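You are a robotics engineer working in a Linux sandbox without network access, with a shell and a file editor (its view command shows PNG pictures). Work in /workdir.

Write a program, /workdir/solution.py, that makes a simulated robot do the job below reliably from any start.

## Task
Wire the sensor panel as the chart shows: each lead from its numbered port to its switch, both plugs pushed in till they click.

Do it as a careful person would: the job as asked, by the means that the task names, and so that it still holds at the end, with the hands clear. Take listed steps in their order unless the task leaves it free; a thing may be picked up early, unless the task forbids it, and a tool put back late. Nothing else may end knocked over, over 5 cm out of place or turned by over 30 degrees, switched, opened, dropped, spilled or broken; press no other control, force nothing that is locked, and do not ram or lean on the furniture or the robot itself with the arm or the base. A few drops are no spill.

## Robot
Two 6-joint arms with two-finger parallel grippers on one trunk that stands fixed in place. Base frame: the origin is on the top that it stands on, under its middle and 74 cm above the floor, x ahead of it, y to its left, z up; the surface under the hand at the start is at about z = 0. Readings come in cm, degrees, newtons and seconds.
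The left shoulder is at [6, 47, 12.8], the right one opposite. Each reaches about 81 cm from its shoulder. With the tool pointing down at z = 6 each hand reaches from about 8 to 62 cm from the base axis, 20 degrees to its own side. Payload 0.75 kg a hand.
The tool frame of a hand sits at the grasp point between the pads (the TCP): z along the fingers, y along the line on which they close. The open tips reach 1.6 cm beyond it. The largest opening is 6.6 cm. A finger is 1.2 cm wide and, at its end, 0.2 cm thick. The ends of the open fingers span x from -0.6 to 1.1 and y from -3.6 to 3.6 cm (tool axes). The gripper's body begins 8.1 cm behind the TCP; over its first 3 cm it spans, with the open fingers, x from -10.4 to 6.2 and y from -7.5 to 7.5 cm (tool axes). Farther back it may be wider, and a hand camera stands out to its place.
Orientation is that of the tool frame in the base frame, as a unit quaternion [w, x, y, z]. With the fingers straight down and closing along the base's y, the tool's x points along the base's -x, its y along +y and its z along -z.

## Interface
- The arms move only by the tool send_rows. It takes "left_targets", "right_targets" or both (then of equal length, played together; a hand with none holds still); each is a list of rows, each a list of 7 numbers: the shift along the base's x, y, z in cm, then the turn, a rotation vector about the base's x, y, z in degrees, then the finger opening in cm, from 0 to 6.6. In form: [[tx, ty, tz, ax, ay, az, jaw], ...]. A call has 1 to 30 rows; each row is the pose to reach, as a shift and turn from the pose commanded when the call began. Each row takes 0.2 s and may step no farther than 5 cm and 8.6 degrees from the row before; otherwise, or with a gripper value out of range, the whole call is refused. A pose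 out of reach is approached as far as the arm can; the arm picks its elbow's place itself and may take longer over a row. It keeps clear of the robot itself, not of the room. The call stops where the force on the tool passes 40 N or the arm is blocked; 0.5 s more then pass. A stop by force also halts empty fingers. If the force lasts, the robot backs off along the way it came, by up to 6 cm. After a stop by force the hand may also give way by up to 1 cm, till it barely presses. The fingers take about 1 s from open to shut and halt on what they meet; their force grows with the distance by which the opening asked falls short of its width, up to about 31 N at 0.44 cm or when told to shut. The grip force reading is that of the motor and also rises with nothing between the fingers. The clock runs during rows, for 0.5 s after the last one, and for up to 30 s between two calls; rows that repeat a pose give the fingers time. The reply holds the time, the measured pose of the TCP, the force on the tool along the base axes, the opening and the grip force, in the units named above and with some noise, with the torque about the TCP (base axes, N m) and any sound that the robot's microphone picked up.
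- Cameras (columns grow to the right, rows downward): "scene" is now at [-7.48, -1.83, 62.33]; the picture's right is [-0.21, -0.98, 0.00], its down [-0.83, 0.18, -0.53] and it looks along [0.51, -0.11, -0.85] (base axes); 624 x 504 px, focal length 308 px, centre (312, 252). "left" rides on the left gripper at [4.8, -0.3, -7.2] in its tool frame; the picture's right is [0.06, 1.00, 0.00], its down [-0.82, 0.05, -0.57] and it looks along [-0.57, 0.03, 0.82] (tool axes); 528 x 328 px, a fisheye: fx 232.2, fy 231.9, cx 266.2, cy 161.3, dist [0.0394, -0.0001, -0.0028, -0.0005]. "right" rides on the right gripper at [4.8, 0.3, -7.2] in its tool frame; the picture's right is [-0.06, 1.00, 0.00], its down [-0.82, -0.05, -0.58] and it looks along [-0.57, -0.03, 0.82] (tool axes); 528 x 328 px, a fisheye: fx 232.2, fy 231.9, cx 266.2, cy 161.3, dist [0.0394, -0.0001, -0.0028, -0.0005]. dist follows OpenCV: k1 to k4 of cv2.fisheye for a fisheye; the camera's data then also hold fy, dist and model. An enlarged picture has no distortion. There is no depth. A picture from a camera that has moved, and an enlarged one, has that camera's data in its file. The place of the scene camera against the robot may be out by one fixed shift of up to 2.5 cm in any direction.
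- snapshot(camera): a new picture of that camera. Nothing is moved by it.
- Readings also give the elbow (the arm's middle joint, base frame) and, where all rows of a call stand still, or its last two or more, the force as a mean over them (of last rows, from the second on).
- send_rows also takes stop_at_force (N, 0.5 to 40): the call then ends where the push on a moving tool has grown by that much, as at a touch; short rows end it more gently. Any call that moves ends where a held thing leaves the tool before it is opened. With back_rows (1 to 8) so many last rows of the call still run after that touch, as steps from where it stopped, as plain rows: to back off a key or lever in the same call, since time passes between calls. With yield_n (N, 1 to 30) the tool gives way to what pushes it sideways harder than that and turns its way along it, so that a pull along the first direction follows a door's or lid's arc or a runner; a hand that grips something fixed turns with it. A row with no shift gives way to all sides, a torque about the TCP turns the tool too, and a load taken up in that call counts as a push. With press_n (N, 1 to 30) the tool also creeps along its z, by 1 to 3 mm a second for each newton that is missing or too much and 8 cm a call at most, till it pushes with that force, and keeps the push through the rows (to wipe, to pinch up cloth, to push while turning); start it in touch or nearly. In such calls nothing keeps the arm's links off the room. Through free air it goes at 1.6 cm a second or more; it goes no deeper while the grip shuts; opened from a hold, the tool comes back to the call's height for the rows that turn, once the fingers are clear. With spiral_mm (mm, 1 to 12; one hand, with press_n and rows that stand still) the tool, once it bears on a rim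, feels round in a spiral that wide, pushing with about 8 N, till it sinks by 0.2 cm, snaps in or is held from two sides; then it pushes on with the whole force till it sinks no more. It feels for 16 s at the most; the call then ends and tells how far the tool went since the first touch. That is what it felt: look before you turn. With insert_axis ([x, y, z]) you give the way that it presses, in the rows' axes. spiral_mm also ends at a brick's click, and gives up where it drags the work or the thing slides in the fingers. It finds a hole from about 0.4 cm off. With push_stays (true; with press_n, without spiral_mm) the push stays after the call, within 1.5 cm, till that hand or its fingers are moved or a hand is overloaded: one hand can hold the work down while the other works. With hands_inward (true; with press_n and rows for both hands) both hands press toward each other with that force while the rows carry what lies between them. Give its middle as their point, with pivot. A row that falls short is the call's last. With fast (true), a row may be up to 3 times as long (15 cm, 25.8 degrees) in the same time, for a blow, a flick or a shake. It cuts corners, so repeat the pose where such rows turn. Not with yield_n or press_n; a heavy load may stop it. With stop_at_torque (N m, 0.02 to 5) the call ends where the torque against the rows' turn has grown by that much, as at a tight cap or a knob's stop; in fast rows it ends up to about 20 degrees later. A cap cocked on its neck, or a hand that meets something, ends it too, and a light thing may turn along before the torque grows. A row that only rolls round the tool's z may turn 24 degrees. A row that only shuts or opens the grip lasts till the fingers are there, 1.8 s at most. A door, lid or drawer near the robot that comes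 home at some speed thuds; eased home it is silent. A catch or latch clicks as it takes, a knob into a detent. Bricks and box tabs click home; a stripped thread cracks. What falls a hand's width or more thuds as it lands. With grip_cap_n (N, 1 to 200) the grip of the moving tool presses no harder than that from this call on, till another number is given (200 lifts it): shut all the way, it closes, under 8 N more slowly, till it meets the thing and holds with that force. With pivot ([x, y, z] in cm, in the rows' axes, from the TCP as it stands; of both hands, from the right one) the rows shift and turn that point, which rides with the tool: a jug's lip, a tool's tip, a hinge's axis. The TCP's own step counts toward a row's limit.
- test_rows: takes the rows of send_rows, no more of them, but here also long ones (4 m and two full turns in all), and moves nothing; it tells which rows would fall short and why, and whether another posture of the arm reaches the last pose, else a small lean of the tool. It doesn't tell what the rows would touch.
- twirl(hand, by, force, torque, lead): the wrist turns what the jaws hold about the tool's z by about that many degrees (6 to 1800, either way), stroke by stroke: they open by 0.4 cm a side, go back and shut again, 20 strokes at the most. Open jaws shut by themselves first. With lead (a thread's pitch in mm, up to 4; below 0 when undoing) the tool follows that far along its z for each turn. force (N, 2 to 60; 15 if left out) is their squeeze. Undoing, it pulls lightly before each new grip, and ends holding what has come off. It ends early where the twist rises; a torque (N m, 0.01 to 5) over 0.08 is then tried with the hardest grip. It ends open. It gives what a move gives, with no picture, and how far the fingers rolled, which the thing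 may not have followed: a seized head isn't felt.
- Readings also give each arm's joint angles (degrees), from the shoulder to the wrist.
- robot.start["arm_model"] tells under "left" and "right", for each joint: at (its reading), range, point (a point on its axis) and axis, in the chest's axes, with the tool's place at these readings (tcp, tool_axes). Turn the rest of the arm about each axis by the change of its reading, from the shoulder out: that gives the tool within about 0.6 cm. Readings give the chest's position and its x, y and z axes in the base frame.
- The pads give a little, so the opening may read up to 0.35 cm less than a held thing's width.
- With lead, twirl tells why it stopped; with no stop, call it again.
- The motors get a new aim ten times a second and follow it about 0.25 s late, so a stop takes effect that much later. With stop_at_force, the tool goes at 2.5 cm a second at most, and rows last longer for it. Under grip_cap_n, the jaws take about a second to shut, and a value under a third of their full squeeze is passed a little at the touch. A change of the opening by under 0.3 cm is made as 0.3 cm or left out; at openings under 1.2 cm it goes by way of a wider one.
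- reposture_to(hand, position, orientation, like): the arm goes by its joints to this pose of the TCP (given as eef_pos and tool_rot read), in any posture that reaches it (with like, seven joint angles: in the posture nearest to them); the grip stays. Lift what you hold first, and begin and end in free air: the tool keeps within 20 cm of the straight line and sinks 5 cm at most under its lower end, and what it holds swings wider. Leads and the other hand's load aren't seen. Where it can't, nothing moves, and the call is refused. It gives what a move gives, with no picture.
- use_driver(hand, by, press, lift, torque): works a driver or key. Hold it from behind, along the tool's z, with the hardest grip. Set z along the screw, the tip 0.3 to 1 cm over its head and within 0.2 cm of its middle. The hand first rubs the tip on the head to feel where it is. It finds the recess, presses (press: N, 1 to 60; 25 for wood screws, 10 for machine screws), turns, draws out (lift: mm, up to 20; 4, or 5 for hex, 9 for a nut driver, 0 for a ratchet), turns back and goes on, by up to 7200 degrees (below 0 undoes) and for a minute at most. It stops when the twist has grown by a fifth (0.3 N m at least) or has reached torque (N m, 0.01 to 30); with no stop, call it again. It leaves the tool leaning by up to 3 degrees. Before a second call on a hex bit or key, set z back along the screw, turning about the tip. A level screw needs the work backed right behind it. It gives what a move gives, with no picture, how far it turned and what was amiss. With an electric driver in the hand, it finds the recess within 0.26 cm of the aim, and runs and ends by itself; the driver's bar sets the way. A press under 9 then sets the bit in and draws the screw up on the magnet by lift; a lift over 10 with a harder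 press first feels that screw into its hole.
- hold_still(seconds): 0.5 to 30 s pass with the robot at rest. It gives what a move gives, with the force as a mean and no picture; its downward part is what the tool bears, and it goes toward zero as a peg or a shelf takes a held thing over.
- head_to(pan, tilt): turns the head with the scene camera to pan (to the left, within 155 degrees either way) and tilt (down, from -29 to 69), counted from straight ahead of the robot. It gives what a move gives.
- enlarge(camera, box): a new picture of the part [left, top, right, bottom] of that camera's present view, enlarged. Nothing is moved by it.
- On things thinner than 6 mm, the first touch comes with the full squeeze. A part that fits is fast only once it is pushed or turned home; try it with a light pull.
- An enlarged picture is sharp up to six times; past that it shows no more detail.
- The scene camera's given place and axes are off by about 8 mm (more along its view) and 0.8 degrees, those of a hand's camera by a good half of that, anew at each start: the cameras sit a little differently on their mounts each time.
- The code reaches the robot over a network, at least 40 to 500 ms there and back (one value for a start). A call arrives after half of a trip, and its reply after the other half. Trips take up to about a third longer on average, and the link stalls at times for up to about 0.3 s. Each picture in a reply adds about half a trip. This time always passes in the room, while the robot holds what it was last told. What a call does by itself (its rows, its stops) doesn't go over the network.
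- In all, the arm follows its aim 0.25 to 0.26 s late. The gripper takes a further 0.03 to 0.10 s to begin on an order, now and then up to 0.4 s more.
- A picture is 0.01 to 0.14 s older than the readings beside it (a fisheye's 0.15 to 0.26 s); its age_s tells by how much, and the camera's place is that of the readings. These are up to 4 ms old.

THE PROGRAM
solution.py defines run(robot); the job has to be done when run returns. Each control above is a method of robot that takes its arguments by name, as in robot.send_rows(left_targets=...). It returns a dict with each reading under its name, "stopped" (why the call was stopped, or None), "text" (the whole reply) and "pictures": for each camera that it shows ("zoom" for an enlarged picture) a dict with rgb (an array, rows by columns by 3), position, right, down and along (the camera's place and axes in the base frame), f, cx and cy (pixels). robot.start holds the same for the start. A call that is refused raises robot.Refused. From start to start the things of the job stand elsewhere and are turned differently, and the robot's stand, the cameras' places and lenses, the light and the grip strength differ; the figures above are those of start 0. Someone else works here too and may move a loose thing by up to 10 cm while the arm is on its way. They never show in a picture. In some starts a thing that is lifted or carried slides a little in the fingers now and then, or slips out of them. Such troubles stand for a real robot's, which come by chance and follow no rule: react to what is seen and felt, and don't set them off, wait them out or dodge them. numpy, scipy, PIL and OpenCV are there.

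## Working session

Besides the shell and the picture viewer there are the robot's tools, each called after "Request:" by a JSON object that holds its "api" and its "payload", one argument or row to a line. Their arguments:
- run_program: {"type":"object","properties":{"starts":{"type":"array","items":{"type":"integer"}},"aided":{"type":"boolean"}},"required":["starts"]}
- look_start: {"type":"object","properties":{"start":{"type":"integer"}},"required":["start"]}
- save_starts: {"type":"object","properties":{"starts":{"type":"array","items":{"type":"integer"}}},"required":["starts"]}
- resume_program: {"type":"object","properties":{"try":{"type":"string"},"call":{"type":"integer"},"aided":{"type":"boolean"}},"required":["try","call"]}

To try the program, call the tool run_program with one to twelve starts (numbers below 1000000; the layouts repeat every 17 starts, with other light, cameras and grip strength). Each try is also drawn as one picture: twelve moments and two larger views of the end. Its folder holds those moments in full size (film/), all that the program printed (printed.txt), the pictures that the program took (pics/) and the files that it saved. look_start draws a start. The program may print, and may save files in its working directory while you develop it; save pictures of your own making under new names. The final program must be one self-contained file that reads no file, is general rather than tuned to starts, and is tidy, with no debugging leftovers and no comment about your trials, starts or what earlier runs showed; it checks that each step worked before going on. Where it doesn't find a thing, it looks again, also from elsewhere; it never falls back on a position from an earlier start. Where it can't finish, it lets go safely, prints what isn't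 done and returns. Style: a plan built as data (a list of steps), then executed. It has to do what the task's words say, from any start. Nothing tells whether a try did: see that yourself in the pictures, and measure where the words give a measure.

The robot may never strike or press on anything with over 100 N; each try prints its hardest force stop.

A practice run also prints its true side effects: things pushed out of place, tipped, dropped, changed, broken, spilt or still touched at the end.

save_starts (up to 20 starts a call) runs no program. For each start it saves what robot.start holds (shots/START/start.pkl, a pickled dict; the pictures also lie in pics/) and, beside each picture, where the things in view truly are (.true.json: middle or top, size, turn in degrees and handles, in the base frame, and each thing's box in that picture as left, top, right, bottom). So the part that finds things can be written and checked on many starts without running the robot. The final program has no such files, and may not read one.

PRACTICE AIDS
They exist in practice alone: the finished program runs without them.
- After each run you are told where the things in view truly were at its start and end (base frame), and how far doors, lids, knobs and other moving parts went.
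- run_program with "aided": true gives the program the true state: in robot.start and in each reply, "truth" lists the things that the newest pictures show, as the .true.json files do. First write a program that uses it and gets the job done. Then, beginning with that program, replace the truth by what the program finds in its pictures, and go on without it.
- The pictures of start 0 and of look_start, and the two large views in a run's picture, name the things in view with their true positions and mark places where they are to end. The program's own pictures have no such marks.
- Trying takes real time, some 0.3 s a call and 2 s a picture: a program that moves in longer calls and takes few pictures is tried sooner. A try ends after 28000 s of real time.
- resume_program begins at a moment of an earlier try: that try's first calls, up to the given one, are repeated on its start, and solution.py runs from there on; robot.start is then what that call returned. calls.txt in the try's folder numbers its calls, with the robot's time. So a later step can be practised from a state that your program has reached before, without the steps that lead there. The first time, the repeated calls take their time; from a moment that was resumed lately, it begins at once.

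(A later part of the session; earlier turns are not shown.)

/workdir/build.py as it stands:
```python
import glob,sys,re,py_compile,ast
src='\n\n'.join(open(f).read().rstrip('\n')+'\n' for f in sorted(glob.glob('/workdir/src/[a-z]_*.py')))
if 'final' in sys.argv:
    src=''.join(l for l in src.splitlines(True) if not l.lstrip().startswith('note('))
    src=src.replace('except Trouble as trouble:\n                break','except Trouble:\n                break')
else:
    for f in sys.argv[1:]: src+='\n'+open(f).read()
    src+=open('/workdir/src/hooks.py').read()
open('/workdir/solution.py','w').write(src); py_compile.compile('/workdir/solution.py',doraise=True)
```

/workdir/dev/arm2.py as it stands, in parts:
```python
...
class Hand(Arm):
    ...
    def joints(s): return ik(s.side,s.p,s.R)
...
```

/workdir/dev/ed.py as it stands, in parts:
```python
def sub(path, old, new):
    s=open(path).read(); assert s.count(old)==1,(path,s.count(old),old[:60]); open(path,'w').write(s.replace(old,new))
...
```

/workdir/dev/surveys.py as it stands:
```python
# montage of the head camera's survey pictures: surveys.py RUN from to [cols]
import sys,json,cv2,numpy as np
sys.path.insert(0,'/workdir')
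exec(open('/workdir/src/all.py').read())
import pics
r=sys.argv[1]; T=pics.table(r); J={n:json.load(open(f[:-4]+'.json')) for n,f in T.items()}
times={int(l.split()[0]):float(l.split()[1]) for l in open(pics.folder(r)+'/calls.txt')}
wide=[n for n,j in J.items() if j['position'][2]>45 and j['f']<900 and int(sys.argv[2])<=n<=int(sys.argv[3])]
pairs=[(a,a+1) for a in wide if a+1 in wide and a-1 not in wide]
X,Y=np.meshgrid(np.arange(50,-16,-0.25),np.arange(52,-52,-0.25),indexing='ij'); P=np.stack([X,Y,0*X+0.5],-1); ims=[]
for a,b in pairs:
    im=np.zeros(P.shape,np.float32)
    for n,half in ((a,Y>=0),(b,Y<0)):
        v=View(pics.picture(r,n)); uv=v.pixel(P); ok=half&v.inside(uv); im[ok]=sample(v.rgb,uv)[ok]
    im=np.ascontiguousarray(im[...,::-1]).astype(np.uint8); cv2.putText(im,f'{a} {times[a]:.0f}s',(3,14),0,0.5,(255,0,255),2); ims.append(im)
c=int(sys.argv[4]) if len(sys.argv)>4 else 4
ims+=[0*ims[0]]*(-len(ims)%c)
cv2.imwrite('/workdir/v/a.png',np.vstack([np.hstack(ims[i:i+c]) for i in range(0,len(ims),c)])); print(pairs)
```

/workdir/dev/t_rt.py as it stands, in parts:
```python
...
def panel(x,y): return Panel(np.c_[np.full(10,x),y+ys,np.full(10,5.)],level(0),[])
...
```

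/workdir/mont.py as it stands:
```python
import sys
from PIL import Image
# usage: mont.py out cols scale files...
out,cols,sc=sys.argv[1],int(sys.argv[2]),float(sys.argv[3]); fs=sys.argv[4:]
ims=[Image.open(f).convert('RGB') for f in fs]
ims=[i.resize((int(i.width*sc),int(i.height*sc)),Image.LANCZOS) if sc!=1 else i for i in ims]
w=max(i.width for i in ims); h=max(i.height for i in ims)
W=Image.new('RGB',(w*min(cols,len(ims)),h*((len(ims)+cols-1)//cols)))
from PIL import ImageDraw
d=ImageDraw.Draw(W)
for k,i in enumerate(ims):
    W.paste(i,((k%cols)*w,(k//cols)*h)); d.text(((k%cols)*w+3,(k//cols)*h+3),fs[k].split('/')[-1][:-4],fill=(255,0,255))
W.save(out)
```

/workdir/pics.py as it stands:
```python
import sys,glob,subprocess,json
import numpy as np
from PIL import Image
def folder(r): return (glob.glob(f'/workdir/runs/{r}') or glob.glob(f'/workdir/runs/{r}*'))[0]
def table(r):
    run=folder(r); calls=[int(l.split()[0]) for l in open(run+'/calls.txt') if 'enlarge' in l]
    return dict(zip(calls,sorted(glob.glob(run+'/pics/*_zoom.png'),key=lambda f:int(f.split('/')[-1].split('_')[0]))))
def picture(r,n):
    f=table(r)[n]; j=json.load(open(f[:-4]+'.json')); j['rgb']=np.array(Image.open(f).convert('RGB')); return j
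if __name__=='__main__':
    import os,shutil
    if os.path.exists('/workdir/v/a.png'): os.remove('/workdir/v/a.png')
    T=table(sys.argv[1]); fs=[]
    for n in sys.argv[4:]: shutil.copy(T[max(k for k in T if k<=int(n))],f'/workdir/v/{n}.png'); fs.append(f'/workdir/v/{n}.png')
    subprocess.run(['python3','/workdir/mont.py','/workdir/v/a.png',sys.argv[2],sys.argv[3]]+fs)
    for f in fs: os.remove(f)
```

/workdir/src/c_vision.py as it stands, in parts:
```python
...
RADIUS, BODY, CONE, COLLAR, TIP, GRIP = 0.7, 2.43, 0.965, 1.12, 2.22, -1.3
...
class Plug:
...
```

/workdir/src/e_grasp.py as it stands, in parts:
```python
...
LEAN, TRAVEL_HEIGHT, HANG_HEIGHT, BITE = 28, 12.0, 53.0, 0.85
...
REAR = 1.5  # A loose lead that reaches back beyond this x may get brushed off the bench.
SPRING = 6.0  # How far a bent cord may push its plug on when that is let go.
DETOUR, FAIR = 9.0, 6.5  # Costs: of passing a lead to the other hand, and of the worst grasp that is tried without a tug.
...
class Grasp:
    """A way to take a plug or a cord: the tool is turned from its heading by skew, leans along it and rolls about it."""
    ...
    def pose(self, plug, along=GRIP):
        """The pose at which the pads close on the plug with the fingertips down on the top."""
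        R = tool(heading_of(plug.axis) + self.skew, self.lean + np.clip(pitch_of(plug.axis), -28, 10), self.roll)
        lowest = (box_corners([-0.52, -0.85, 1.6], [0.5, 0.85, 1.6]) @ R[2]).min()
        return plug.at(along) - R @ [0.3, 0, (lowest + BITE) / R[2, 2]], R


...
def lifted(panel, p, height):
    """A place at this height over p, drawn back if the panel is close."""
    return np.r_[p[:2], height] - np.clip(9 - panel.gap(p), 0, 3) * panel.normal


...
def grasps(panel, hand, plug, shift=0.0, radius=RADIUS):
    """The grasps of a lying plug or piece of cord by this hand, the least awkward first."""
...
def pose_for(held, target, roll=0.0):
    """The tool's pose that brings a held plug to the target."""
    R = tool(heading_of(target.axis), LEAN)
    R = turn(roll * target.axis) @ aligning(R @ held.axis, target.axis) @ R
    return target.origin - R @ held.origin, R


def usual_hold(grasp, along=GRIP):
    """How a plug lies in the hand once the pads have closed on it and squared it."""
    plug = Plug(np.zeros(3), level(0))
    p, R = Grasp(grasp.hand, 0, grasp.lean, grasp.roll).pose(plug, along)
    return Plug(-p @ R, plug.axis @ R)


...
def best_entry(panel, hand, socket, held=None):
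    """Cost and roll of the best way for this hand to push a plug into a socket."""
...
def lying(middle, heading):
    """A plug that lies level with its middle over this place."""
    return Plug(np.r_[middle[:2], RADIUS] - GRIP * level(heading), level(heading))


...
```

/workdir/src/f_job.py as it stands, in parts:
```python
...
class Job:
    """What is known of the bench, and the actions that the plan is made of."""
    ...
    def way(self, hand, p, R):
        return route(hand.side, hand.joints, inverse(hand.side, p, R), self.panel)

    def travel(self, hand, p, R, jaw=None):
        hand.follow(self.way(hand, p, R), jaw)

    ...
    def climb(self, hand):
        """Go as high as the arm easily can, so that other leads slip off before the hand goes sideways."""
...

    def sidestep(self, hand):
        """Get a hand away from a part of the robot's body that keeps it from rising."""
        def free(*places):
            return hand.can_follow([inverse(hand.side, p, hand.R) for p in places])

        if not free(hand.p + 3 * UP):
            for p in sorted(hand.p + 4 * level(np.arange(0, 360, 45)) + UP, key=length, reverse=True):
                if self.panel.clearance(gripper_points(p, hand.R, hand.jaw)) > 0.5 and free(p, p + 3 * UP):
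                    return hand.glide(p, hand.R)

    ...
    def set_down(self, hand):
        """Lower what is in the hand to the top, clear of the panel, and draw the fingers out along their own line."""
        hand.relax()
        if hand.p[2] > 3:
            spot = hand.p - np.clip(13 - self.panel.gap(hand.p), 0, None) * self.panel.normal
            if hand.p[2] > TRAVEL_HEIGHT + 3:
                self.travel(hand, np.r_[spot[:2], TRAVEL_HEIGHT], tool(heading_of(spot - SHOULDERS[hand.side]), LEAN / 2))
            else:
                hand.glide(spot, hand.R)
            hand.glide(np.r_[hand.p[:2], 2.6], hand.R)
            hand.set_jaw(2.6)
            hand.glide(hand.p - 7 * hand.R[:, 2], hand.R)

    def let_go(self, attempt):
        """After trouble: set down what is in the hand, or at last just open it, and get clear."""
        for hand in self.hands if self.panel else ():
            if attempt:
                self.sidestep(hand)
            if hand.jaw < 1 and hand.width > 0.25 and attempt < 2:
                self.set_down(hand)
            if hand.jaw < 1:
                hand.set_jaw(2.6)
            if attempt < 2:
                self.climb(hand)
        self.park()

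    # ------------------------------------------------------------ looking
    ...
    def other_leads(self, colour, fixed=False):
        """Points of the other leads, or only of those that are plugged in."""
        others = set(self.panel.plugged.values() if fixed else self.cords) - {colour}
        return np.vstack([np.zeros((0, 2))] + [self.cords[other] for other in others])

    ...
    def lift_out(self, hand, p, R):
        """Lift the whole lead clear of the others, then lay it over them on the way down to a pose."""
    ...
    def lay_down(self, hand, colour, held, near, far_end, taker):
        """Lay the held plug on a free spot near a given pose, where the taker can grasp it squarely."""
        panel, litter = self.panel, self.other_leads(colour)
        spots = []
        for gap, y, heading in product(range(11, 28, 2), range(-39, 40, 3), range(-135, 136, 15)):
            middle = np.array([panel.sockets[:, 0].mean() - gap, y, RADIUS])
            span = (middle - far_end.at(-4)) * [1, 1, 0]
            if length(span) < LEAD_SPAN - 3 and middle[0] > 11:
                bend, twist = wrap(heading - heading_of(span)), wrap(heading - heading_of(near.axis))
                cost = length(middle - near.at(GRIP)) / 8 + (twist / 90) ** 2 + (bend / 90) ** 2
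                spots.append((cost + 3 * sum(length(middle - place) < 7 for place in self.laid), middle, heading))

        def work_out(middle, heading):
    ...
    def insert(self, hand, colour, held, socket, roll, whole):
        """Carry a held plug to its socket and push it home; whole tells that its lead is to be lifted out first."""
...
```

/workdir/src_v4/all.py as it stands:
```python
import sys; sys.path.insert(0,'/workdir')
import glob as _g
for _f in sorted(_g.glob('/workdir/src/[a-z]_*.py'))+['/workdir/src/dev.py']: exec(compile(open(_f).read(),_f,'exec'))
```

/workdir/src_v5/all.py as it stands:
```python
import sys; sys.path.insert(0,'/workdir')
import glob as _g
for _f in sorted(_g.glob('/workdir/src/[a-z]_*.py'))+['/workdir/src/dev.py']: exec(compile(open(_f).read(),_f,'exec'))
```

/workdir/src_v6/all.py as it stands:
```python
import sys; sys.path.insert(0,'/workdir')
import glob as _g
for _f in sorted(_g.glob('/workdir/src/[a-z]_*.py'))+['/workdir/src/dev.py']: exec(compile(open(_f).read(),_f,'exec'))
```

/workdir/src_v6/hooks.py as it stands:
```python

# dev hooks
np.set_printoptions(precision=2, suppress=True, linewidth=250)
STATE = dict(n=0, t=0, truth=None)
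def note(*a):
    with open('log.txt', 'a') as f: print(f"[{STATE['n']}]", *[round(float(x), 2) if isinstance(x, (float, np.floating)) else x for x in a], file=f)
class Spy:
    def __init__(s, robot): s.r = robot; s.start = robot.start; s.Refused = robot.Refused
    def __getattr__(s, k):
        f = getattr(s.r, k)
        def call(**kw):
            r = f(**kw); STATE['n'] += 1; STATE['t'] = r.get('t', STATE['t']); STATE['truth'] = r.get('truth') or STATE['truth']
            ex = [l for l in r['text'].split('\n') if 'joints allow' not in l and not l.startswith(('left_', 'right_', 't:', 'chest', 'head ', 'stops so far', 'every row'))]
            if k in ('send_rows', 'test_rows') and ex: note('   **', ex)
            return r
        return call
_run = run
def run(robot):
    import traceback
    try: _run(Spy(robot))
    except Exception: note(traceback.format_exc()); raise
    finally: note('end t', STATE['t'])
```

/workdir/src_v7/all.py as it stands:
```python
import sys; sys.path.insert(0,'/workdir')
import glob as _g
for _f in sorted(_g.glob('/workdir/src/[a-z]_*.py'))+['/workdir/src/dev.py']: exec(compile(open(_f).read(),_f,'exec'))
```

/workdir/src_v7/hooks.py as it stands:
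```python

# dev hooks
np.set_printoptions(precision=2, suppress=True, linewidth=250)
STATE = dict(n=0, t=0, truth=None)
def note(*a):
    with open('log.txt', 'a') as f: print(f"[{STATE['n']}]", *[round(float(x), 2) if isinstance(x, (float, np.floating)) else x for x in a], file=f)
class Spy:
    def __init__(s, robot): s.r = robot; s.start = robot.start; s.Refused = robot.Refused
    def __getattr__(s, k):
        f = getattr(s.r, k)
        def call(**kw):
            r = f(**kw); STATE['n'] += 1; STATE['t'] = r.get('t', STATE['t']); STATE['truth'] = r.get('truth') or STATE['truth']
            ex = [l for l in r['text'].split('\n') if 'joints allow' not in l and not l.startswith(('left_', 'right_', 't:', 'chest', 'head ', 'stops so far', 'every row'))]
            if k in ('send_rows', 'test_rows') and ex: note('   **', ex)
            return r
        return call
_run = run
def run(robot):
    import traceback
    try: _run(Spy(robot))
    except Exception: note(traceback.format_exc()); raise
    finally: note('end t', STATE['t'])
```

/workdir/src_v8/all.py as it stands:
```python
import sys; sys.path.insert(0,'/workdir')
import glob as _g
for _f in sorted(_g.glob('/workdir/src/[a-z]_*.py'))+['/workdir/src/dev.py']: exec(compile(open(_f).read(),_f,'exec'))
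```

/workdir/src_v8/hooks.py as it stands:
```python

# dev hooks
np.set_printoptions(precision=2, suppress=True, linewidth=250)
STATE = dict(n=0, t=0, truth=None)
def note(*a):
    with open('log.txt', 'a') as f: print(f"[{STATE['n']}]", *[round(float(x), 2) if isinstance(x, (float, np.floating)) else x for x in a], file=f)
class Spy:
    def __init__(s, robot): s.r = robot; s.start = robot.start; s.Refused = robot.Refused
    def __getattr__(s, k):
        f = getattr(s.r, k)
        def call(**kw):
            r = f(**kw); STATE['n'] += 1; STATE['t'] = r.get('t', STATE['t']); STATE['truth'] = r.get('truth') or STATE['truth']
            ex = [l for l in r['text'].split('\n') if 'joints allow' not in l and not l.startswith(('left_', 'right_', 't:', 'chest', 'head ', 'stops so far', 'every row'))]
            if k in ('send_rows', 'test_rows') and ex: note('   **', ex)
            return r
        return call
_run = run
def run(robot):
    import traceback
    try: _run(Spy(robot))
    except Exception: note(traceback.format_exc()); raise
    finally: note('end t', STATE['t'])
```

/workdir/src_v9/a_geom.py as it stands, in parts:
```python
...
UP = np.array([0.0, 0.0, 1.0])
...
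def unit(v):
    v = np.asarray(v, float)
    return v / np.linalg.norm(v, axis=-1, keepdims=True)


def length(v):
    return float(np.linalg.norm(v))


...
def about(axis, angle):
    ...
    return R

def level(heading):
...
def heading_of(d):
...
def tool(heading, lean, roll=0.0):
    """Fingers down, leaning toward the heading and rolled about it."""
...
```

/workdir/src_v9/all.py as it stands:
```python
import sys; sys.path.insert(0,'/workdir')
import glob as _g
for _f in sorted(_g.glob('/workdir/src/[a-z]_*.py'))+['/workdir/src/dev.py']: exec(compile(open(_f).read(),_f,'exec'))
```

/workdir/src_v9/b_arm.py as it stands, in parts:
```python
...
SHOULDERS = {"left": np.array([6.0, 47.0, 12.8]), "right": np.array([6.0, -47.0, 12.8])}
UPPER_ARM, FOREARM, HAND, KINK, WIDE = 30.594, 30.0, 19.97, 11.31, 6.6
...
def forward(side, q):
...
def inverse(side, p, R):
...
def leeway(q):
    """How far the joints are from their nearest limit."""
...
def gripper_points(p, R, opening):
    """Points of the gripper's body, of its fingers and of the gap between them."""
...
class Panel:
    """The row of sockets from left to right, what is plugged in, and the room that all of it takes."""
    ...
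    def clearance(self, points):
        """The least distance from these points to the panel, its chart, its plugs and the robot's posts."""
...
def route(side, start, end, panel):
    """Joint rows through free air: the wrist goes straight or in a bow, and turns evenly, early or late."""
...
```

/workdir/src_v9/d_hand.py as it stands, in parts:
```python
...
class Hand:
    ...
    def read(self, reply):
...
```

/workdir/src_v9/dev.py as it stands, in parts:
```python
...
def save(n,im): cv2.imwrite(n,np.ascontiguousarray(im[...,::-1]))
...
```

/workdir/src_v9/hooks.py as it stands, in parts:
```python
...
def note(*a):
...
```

```bash
cd /workdir && cat > /tmp/r2.py <<'E'
import sys,json,time
sys.path.insert(0,'/workdir')
exec(open('/workdir/src/all.py').read())
ys=np.array([0,-8,-16.5,-19.9,-23.3,-30.1,-33.5,-42,-49.5,-57])
class Hd:
    def __init__(s,side): s.side=side
P=Panel(np.c_[np.full(10,33.9),20+ys,np.full(10,5.)],level(0),[])
P.plugged={k:1 for k in (1,2,3,6,7,8,9)}
h=Hd('left')
for x,y,hd in ((2,15,100),(1.5,15,100),(2.5,15,98),(3,14,100)):
    plug=lying([x,y],hd)
    for g in islice(grasps(P,h,plug),3):
        p,R=g.pose(plug); p=lifted(P,p,12)
        for height in (26,19):
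            up=np.array([min(p[0],24),p[1],height]); q=inverse('left',up,R)
            if leeway(q)>0: p=up; break
        q=inverse('left',p,R)
        pp,RR=pose_for(usual_hold(g),Plug(P.sockets[0]-(TIP+5)*P.normal,P.normal),0); pp=lifted(P,pp,12)
        shoulder=SHOULDERS['left']
        spot = np.array([max(18, P.sockets[:, 0].mean() - 18), pp[1] - 30 * np.sign(shoulder[1]), 0])
        span = spot - shoulder * [1, 1, 0]
        top = shoulder * [1, 1, 0] + np.clip(length(span), 38, 57) * unit(span) + HANG_HEIGHT * UP
        turned = tool(heading_of(span), 86); e=inverse('left',top,turned)
        try: route('left',q,e,P); ok='ok'
        except Trouble: ok='FAIL'
        print(ok,x,y,g.skew,g.lean,g.roll,round(g.cost,1),p,q,'->',top,e, round(P.clearance(gripper_points(p,R,WIDE)),1), round(P.clearance(gripper_points(top,turned,WIDE)),1))
E
python3 /tmp/r2.py
```

```text
ok 2 15 20 22 0 1.9 [ 2.03 14.95 26.  ] [-90.35   5.05  80.43 -11.89 113.28 146.75] -> [17.74 -8.78 53.  ] [-78.11   7.51  57.58  -0.    28.91   0.  ] 2.6 5.1
ok 2 15 20 28 0 2.4 [ 2.08 14.86 26.  ] [-88.91   8.43  77.68 -14.9  118.03 146.88] -> [17.74 -8.78 53.  ] [-78.11   7.51  57.58  -0.    28.91   0.  ] 1.7 5.1
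ok 2 15 10 12 0 3.2 [ 1.96 15.11 26.  ] [-94.19   0.02  84.75  -5.09 106.14 154.86] -> [17.74 -8.78 53.  ] [-78.11   7.51  57.58  -0.    28.91   0.  ] 4.1 5.1
ok 1.5 15 20 22 0 2.4 [ 1.53 14.95 26.  ] [-91.09   5.06  80.42 -12.14 113.13 145.96] -> [17.74 -8.78 53.  ] [-78.11   7.51  57.58  -0.    28.91   0.  ] 2.7 5.1
ok 1.5 15 20 28 0 2.5 [ 1.58 14.86 26.  ] [-89.62   8.42  77.69 -15.21 117.84 146.11] -> [17.74 -8.78 53.  ] [-78.11   7.51  57.58  -0.    28.91   0.  ] 1.8 5.1
ok 1.5 15 10 12 0 3.6 [ 1.46 15.11 26.  ] [-94.98   0.1   84.65  -5.24 106.09 154.04] -> [17.74 -8.78 53.  ] [-78.11   7.51  57.58  -0.    28.91   0.  ] 4.0 5.1
ok 2.5 15 20 22 0 1.9 [ 2.53 14.95 26.  ] [-89.94   5.31  80.11 -11.06 113.83 149.29] -> [17.74 -8.78 53.  ] [-78.11   7.51  57.58  -0.    28.91   0.  ] 2.7 5.1
ok 2.5 15 20 28 0 2.3 [ 2.57 14.86 26.  ] [-88.62   8.77  77.22 -13.88 118.71 149.36] -> [17.74 -8.78 53.  ] [-78.11   7.51  57.58  -0.    28.91   0.  ] 1.8 5.1
ok 2.5 15 0 12 -8 3.7 [ 2.35 15.08 26.  ] [-99.     1.91  82.81   4.21 109.07 163.06] -> [17.74 -8.78 53.  ] [-78.11   7.51  57.58  -0.    28.91   0.  ] 3.8 5.1
ok 3 14 10 22 0 3.1 [ 3.02 13.95 26.  ] [-90.6    8.21  76.29  -8.43 115.98 157.07] -> [17.74 -8.78 53.  ] [-78.11   7.51  57.58  -0.    28.91   0.  ] 1.7 5.1
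ok 3 14 10 12 0 3.4 [ 2.96 14.11 26.  ] [-92.52   1.86  82.51  -4.77 106.69 156.55] -> [17.74 -8.78 53.  ] [-78.11   7.51  57.58  -0.    28.91   0.  ] 3.5 5.1
ok 3 14 20 22 0 3.5 [ 3.03 13.95 26.  ] [-88.89   7.08  77.78 -11.44 114.18 148.17] -> [17.74 -8.78 53.  ] [-78.11   7.51  57.58  -0.    28.91   0.  ] 1.5 5.1
```

```bash
cd /workdir && cat > dev/x5.py <<'E'

def run(robot):
    robot.start.setdefault("pictures", {})
    for s in ("left", "right", "scene"):
        robot.start["pictures"][s] = robot.snapshot(camera=s)["pictures"][s]
    job = Job(robot)
    ys=np.array([0,-8,-16.5,-19.9,-23.3,-30.1,-33.5,-42,-49.5,-57])
    job.panel=Panel(np.c_[np.full(10,33.9),20+ys,np.full(10,5.)],level(0),[])
    job.panel.plugged={k:1 for k in (1,2,3,5,6,7,8,9)}
    hand=job.hands[0]
    note("pose", hand.p.tolist(), hand.joints.tolist(), hand.width, job.panel.clearance(gripper_points(hand.p,hand.R,WIDE)))
    hand.jaw=0; hand.sag=np.array([0,-1.,-1,0,0,0]); hand.aim=hand.joints+hand.sag
    robot.head_to(pan=10,tilt=69)
    play=hand.play
    def spy(*a,**k):
        play(*a,**k); robot.snapshot(camera="scene"); note("at", hand.p, hand.joints, hand.width)
    hand.play=spy
    job.let_go(0)
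    robot.snapshot(camera="scene")
E
python3 build.py dev/x5.py
```

```text
(no output)
```

Request:
{"api": "resume_program", "payload": {
  "try": "057_start2020",
  "call": 488,
  "aided": true
}}

```text
start 2020: the program ran to its end; ended at 730 s after 20 calls; force stops 0; side effects: sensor yellow lead a on the floor; sensor yellow lead b on the floor; picture: runs/058_start2020/film.png
truly, at the start (base frame, cm): orange lead middle [19.8, 1.3, 0.3]; orange plug middle [19.6, 25.8, 0.7], turned 4.0 degrees; orange plug middle [19.8, -23.2, 0.7], turned 177.0 degrees; green lead middle [29.7, -13.4, 0.4]; green plug middle [27.8, 10.9, 0.7], turned 180.0 degrees; green plug middle [31.8, -37.7, 0.7], turned 6.0 degrees; yellow lead middle [8.6, -10.0, 0.3]; yellow plug middle [6.0, 14.3, 0.7], turned 9.0 degrees; yellow plug middle [11.0, -34.4, 0.7], turned -178.0 degrees; purple lead middle [29.7, 1.5, 0.3]; purple plug middle [29.9, 26.0, 0.7], turned 2.0 degrees; purple plug middle [28.9, -22.9, 0.7], turned 175.0 degrees; blue lead middle [15.8, -7.0, 0.3]; blue plug middle [15.1, 17.5, 0.7], turned 178.0 degrees; blue plug middle [16.8, -31.5, 0.7], turned 5.0 degrees; wiring chart middle [55.9, -0.5, 17.3], turned -78.0 degrees
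truly, at the end (base frame, cm): orange lead middle [20.0, 8.7, 2.6]; orange plug middle [32.8, 12.0, 5.0], turned -87.0 degrees; orange plug middle [32.8, 3.5, 5.0], turned -91.0 degrees; green lead middle [20.9, -11.6, 2.6]; green plug middle [32.8, 0.1, 5.0], turned 94.0 degrees; green plug middle [32.8, -22.0, 5.0], turned -91.0 degrees; yellow lead middle [-19.8, 16.3, -73.6]; yellow plug middle [-39.6, 23.8, -73.2], turned 29.0 degrees; purple lead middle [22.0, -24.7, 3.0]; purple plug middle [32.7, -10.1, 5.0], turned -90.0 degrees; purple plug middle [32.8, -37.0, 5.0], turned 93.0 degrees; blue lead middle [20.1, -21.3, 3.1]; blue plug middle [32.8, -13.5, 5.0], turned -90.0 degrees; blue plug middle [32.8, -29.5, 5.0], turned 102.0 degrees
```

```bash
cd /workdir && cp final_v2.py solution.py; cat runs/058_start2020/log.txt | cut -c1-250; python3 mont.py v/a.png 4 0.8 $(ls runs/058_start2020/pics/*_scene.png | tail -9); ls runs/058_start2020/pics/*_scene.png
```

```text
[3] pose [0.26, 13.94, 26.04] [-91.76106185057837, 9.769051880649615, 75.4243295311299, -15.422239862139984, 117.24844231759482, 145.33636320605555] 1.29 1.1
[6] at [ 0.22 13.93 26.13] [-91.76   9.66  75.36 -15.55 117.19 145.23] 1.29
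[8] at [ 0.15 13.69 13.19] [-100.08  -10.49  121.99    0.25   52.6    -0.29] 1.29
[10] at [ 0.12 13.7   2.86] [-100.15    0.99  132.48    0.46   30.47   -0.6 ] 1.29
[12] at [ 0.13 13.72  2.73] [-100.21    1.19  132.55    0.68   30.29   -0.99] 2.61
[13]    ** ['heard: thud, thud']
[14] at [ 0.18 15.47 10.15] [-100.64  -11.81  129.98    0.41   44.7    -1.37] 2.61
[17] at [ 0.03 15.75 26.83] [-101.05  -19.4   104.21    0.39   76.97   -1.14] 2.61
[19] at [24.   49.   27.35] [  6.73 -33.57 111.64  -0.36 100.94   7.35] 6.59
[20] end t 729.4
runs/058_start2020/pics/541_scene.png
runs/058_start2020/pics/544_scene.png
runs/058_start2020/pics/546_scene.png
runs/058_start2020/pics/548_scene.png
runs/058_start2020/pics/550_scene.png
runs/058_start2020/pics/552_scene.png
runs/058_start2020/pics/555_scene.png
runs/058_start2020/pics/557_scene.png
runs/058_start2020/pics/558_scene.png
```

View /workdir/v/a.png

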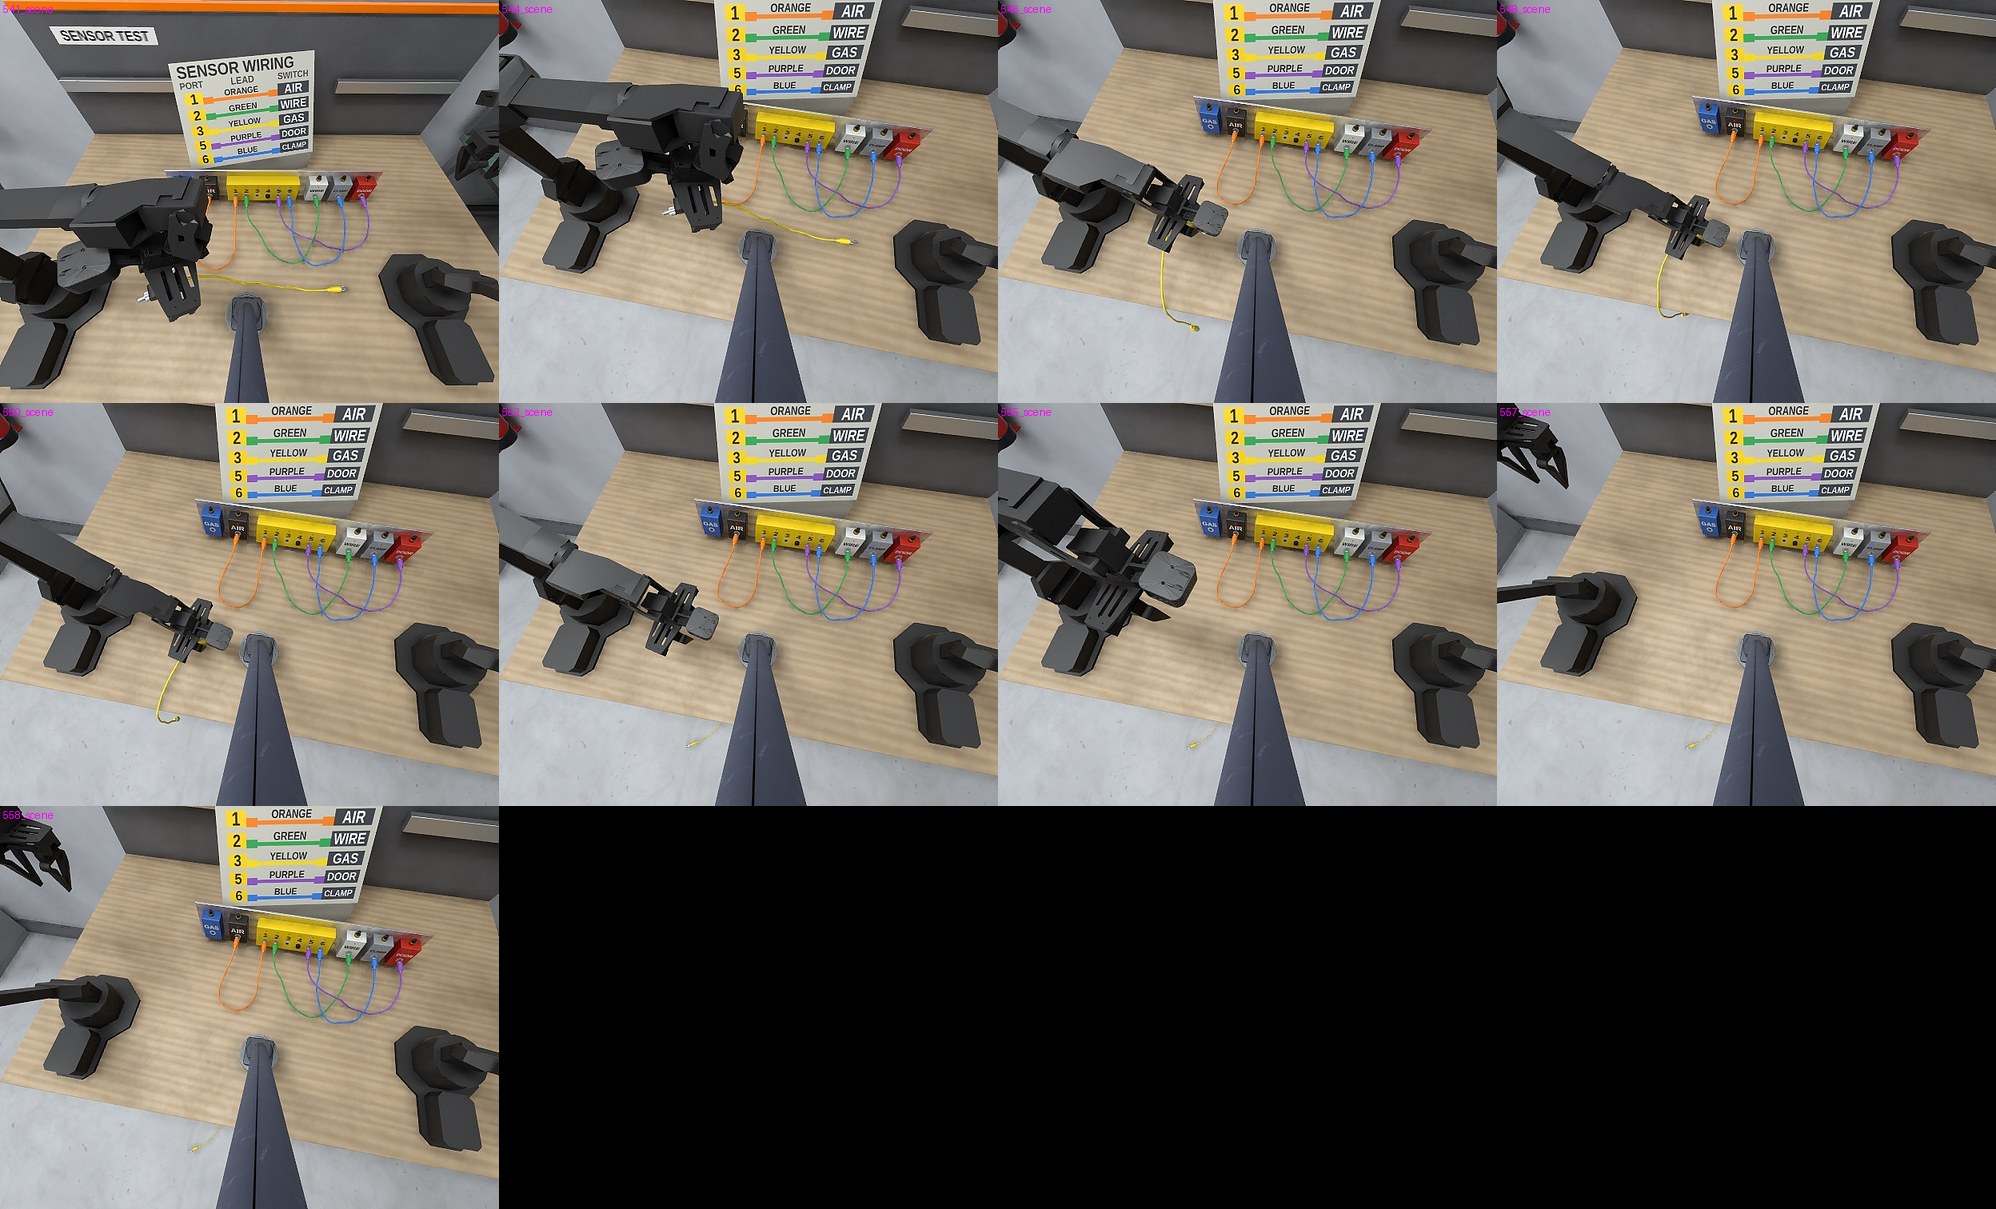

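```bash
cd /workdir && python3 dev/surveys.py 056_start2003 0 2000 7; python3 -c "
from PIL import Image
im=Image.open('v/a.png'); print(im.size); im.resize((int(im.size[0]*.72),int(im.size[1]*.72))).save('v/a.png')"; grep -vE "send_rows$|enlarge$|test_rows$" runs/056_start2003/calls.txt | cut -c1-200 | head -30
```

```text
[(31, 32), (76, 77), (115, 116), (119, 120), (162, 163), (203, 204), (241, 242), (245, 246), (288, 289), (320, 321), (333, 334), (370, 371), (397, 398), (444, 445), (449, 450), (486, 487), (531, 532), (572, 573), (577, 578), (606, 607), (636, 637), (656, 657), (683, 684), (708, 709), (725, 726), (756, 757), (787, 788), (814, 815), (856, 857), (861, 862), (866, 867), (879, 880), (908, 909), (923, 924), (960, 961), (1005, 1006), (1011, 1012)]
(2912, 1584)
16 26.9 s head_to
17 27.1 s snapshot
368 544.6 s head_to
369 544.8 s snapshot
442 644.6 s head_to
443 644.8 s snapshot
654 955.1 s head_to
655 955.3 s snapshot
723 1077.7 s head_to
724 1077.9 s snapshot
785 1168.1 s head_to
786 1168.3 s snapshot
921 1374.1 s head_to
922 1374.3 s snapshot
1003 1483.5 s head_to
1004 1483.7 s snapshot
```

View /workdir/v/a.png

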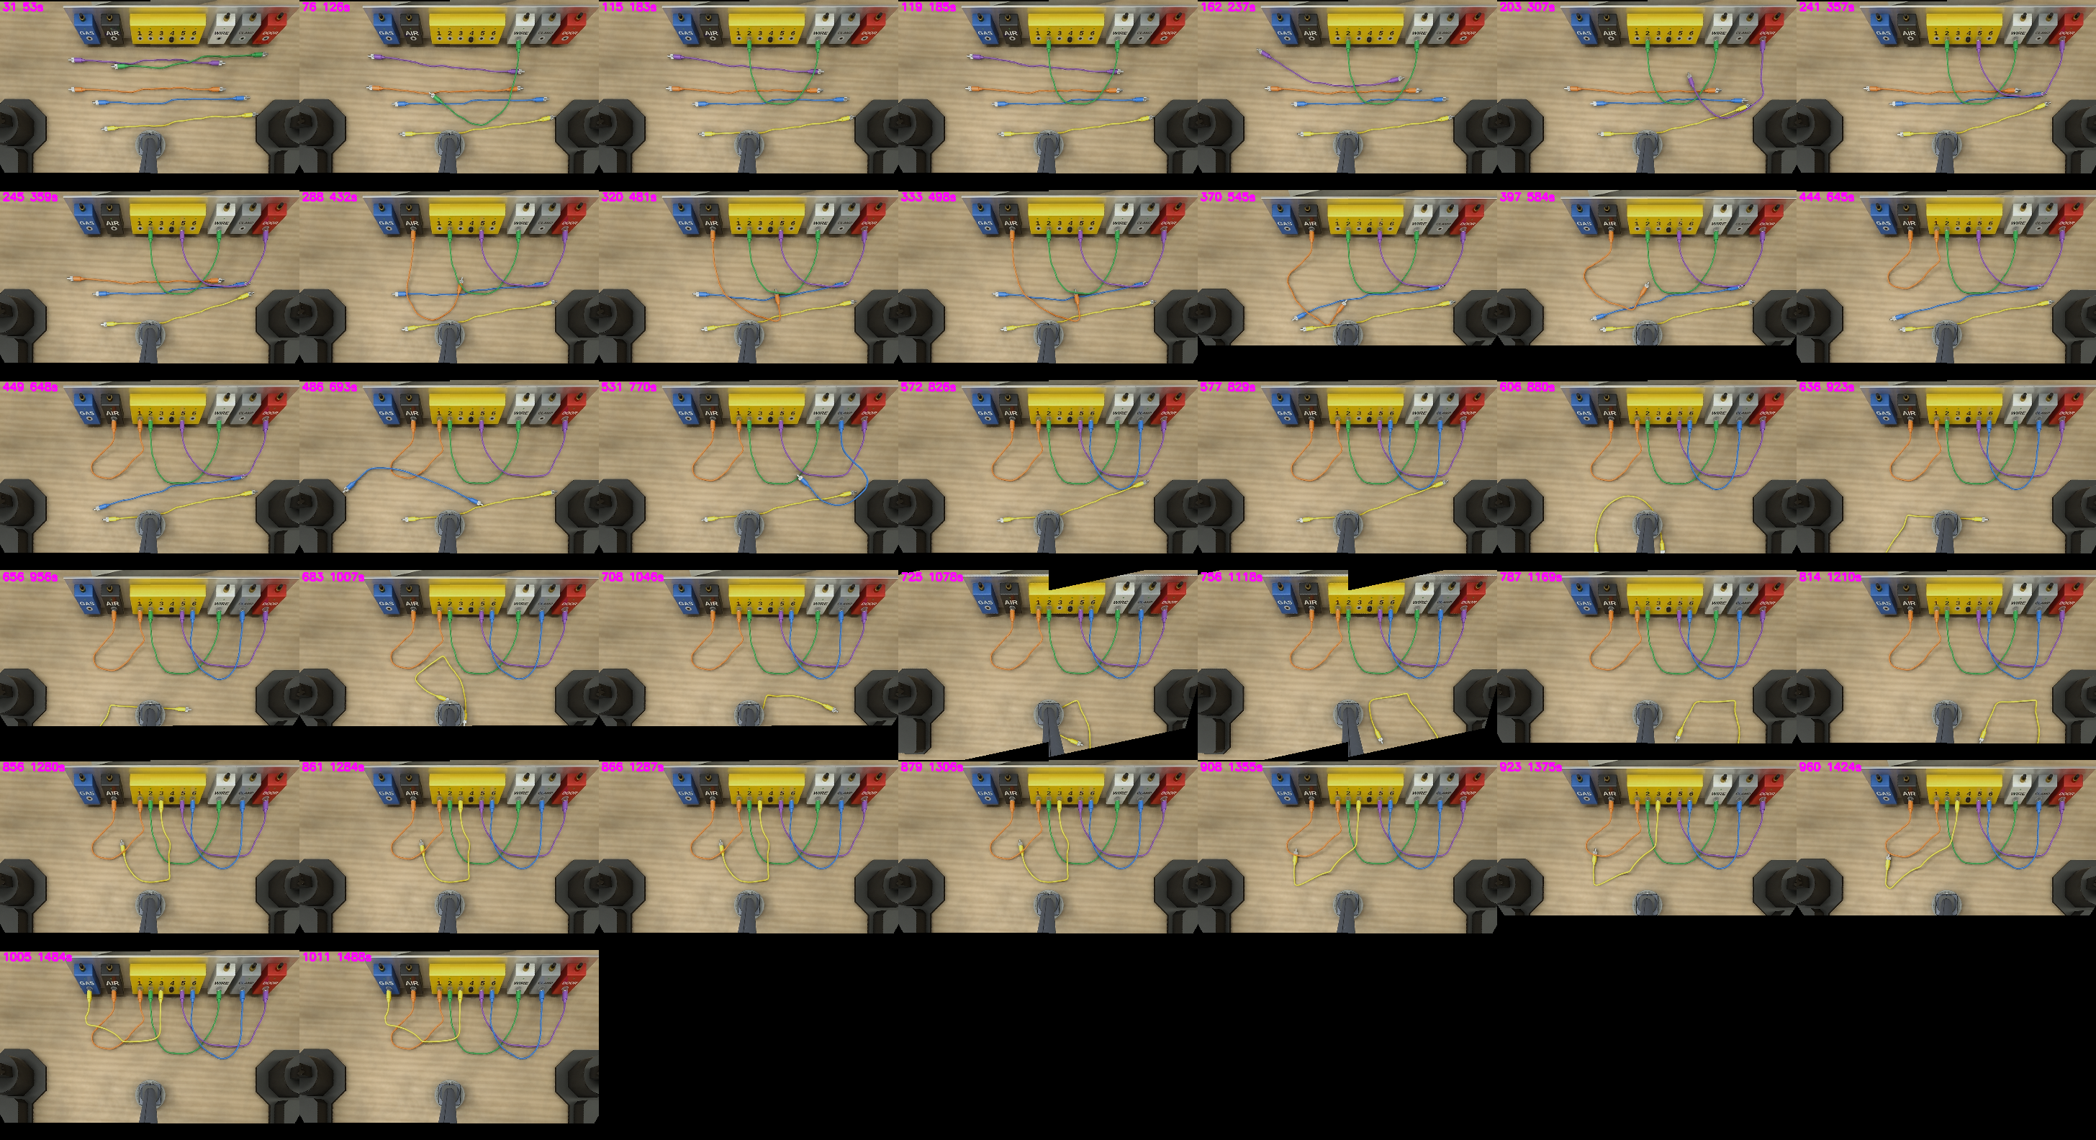

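```bash
cd /workdir && cp -r src src_v10 && cat dev/ed.py && python3 - <<'E'
exec(open('dev/ed.py').read())
sub(J,'''    def sidestep(self, hand):
''','''    def advance(self, hand):
        """Swing a hand forward from beside the mast, so that it has room to turn and its lead stays on the bench."""
        shoulder = SHOULDERS[hand.side]
        if hand.p[0] < AHEAD - 4:
            swing = about(2, np.sign(shoulder[1]) * np.degrees((AHEAD - hand.p[0]) / length((hand.p - shoulder)[:2])))
            hand.sweep(self.way(hand, shoulder + swing @ (hand.p - shoulder), swing @ hand.R))

    def sidestep(self, hand):
''')
sub(J,'''            if hand.p[2] > TRAVEL_HEIGHT + 3:
                self.travel(hand, np.r_[spot[:2], TRAVEL_HEIGHT], tool(heading_of(spot - SHOULDERS[hand.side]), LEAN / 2))
            else:
''','''            upright = hand.R[2, 2] < -0.7 and leeway(inverse(hand.side, np.r_[spot[:2], 2.6], hand.R)) > -2
            if hand.p[2] > TRAVEL_HEIGHT + 3 and not upright:
                self.travel(hand, np.r_[spot[:2], TRAVEL_HEIGHT], tool(heading_of(spot - SHOULDERS[hand.side]), LEAN / 2))
            else:
''')
sub(J,'''        self.climb(hand)
        spot = np.array([max(18''','''        self.climb(hand)
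        self.advance(hand)
        spot = np.array([max(18''')
sub(J,'''        panel, litter = self.panel, self.other_leads(colour)
        spots = []
''','''        self.advance(hand)
        panel, litter, spots = self.panel, self.other_leads(colour), []
''')
sub(G,'''SPRING = 6.0''','''AHEAD = 16.0  # From this x on, a hand that holds a lead can turn freely.
SPRING = 6.0''')
E
cat > dev/t_adv.py <<'E'
exec(open('/workdir/src/all.py').read())
import time
ys=np.array([0,-8,-16.5,-19.9,-23.3,-30.1,-33.5,-42,-49.5,-57])
class Hd:
    def __init__(s,side): s.side=side
    def go(s,q): s.joints=q; s.p,s.R=forward(s.side,q)
    def glide(s,p,R,step=1): s.go(inverse(s.side,p,R))
    def follow(s,path,jaw=None): s.go(path[-1]); s.least=min(s.least,*(P.clearance(gripper_points(*forward(s.side,q),2.0)) for q in path))
    sweep=follow
    def can_follow(s,path): return True
rng=np.random.default_rng(int(sys.argv[1])); fails=Counter(); n=0; t0=time.time(); worst=[]
while time.time()-t0<100:
    P=Panel(np.c_[np.full(10,rng.choice([33.9,38.9,43.9])+rng.normal()*.5),rng.choice([15,20,25,30,35])+ys,np.full(10,5.)],level(0),[])
    P.plugged={k:1 for k in range(10) if rng.random()<.5}
    h=Hd(rng.choice(['left','right'])); plug=lying([rng.uniform(-6,22),rng.uniform(-40,40)],rng.uniform(-180,180))
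    g=next(grasps(P,h,plug),None)
    if not g: continue
    job=Job.__new__(Job); job.panel=P
    p,R=g.pose(plug); p=lifted(P,p+rng.normal(size=3)*.7,12); q=inverse(h.side,p,R)
    home=inverse(h.side,np.array([24,np.sign(SHOULDERS[h.side][1])*49,27]),tool(0,0))
    try: route(h.side,home,q,P)
    except Trouble: continue
    k=rng.integers(10); c,roll=best_entry(P,h,k)
    if c>9: continue
    n+=1
    pp,RR=pose_for(usual_hold(Grasp(h,0,LEAN,0)),Plug(P.sockets[k]-(TIP+5)*P.normal,P.normal),roll); pp=lifted(P,pp,12)
    for name in ('old lift','lift','old travel','travel'):
        h.go(q); h.least=9
        if name.startswith('old'): job.advance=lambda h:None
        else: job.__dict__.pop('advance',None)
        try:
            if 'lift' in name: job.lift_out(h,pp,RR)
            else: job.advance(h); job.travel(h,pp,RR)
            if h.least<0: fails[name+' touch']+=1; print('touch',name,h.side,P.sockets[0],p,round(heading_of(plug.axis)),round(h.least,1),k)
        except Trouble:
            fails[name]+=1; print(name,h.side,P.sockets[0],p,round(heading_of(plug.axis)),g.skew,g.lean,g.roll,round(g.cost,1),k,h.p)
print(n,fails)
E
(python3 dev/t_adv.py 1 > /tmp/a1.txt & python3 dev/t_adv.py 2 > /tmp/a2.txt; wait); tail -n 40 /tmp/a1.txt /tmp/a2.txt
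```

```text
def sub(path, old, new):
    s=open(path).read(); assert s.count(old)==1,(path,s.count(old),old[:60]); open(path,'w').write(s.replace(old,new))
def between(path, a, b, new):
    s=open(path).read(); i=s.index(a); j=s.index(b,i) if b else len(s); open(path,'w').write(s[:i]+new+s[j:])
V,A,H,G,J=('/workdir/src/'+n for n in ('c_vision.py','b_arm.py','d_hand.py','e_grasp.py','f_job.py'))
==> /tmp/a1.txt <==
touch old travel right [34.03 15.    5.  ] [ 7.44  5.34 12.  ] -37 -0.0 9
old lift left [33.5 15.   5. ] [-2.58 17.41 12.  ] 137 0 28 0 4.3 2 [-2.58 17.41 26.  ]
old lift right [34.32 25.    5.  ] [-6.2  -8.84 12.  ] -172 -32 28 -15 14.8 6 [-6.2  -8.84 26.  ]
touch travel left [38.71 25.    5.  ] [10.63 35.7  12.  ] 131 -0.5 5
old lift left [33.52 15.    5.  ] [-4.34 14.55 12.  ] 77 10 22 -8 8.9 3 [-4.34 14.55 26.  ]
old travel left [33.52 15.    5.  ] [-4.34 14.55 12.  ] 77 10 22 -8 8.9 3 [-4.34 14.55 12.  ]
old travel right [39.16 20.    5.  ] [-1.2  -6.14 12.  ] 129 -32 35 -15 19.0 3 [-1.2  -6.14 12.  ]
old lift left [43.54 25.    5.  ] [-4.96 -3.19 12.  ] 56 -32 35 -22 25.1 1 [-4.96 -3.19 12.  ]
lift left [43.54 25.    5.  ] [-4.96 -3.19 12.  ] 56 -32 35 -22 25.1 1 [-4.96 -3.19 12.  ]
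old travel left [43.54 25.    5.  ] [-4.96 -3.19 12.  ] 56 -32 35 -22 25.1 1 [-4.96 -3.19 12.  ]
travel left [43.54 25.    5.  ] [-4.96 -3.19 12.  ] 56 -32 35 -22 25.1 1 [-4.96 -3.19 12.  ]
touch old travel right [33.98 25.    5.  ] [ 4.91  6.41 12.  ] -136 -0.0 7
touch old travel right [38.98 35.    5.  ] [ -1.55 -36.72  12.  ] -141 -0.0 7
touch travel right [38.98 35.    5.  ] [ -1.55 -36.72  12.  ] -141 -0.7 7
323 Counter({'old lift': 4, 'old travel touch': 3, 'old travel': 3, 'travel touch': 2, 'lift': 1, 'travel': 1})

==> /tmp/a2.txt <==
old lift right [34.12 15.    5.  ] [ -7.06 -13.7   12.  ] -152 0 28 0 7.9 4 [ -7.06 -13.7   26.  ]
old lift right [34.02 15.    5.  ] [-5.99 -5.72 12.  ] -137 -20 0 -15 23.1 6 [-5.99 -5.72 26.  ]
lift right [34.02 15.    5.  ] [-5.99 -5.72 12.  ] -137 -20 0 -15 23.1 6 [-5.99 -5.72 26.  ]
travel right [34.02 15.    5.  ] [-5.99 -5.72 12.  ] -137 -20 0 -15 23.1 6 [-5.99 -5.72 12.  ]
old travel left [39.26 30.    5.  ] [-0.88  8.31 12.  ] 146 -10 0 8 13.7 4 [-0.88  8.31 12.  ]
old lift left [33.84 15.    5.  ] [-5.32 23.76 12.  ] 106 0 28 0 7.2 3 [-5.32 23.76 26.  ]
touch old lift right [33.33 20.    5.  ] [ 5.84  2.37 12.  ] 137 -0.3 9
touch old lift left [43.32 20.    5.  ] [ 6.85  4.72 12.  ] 34 -0.1 1
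old lift right [33.18 30.    5.  ] [10.1  -3.16 12.  ] -133 0 28 0 0.0 3 [10.1  -3.16 19.  ]
old lift right [38.13 30.    5.  ] [ -3.47 -10.43  12.  ] -118 -10 12 -15 12.0 4 [ -3.47 -10.43  26.  ]
old travel right [38.13 30.    5.  ] [ -3.47 -10.43  12.  ] -118 -10 12 -15 12.0 4 [ -3.47 -10.43  12.  ]
old lift left [38.3 15.   5. ] [-1.63  9.93 12.  ] 39 -20 35 -8 8.2 3 [-1.63  9.93 26.  ]
touch lift left [38.3 15.   5. ] [-1.63  9.93 12.  ] 39 -0.1 3
touch travel left [38.3 15.   5. ] [-1.63  9.93 12.  ] 39 -0.1 3
old travel left [45.1 30.   5. ] [-5.91  9.94 12.  ] -142 0 28 0 7.9 6 [-5.91  9.94 12.  ]
307 Counter({'old lift': 6, 'old travel': 3, 'old lift touch': 2, 'lift': 1, 'travel': 1, 'lift touch': 1, 'travel touch': 1})
```

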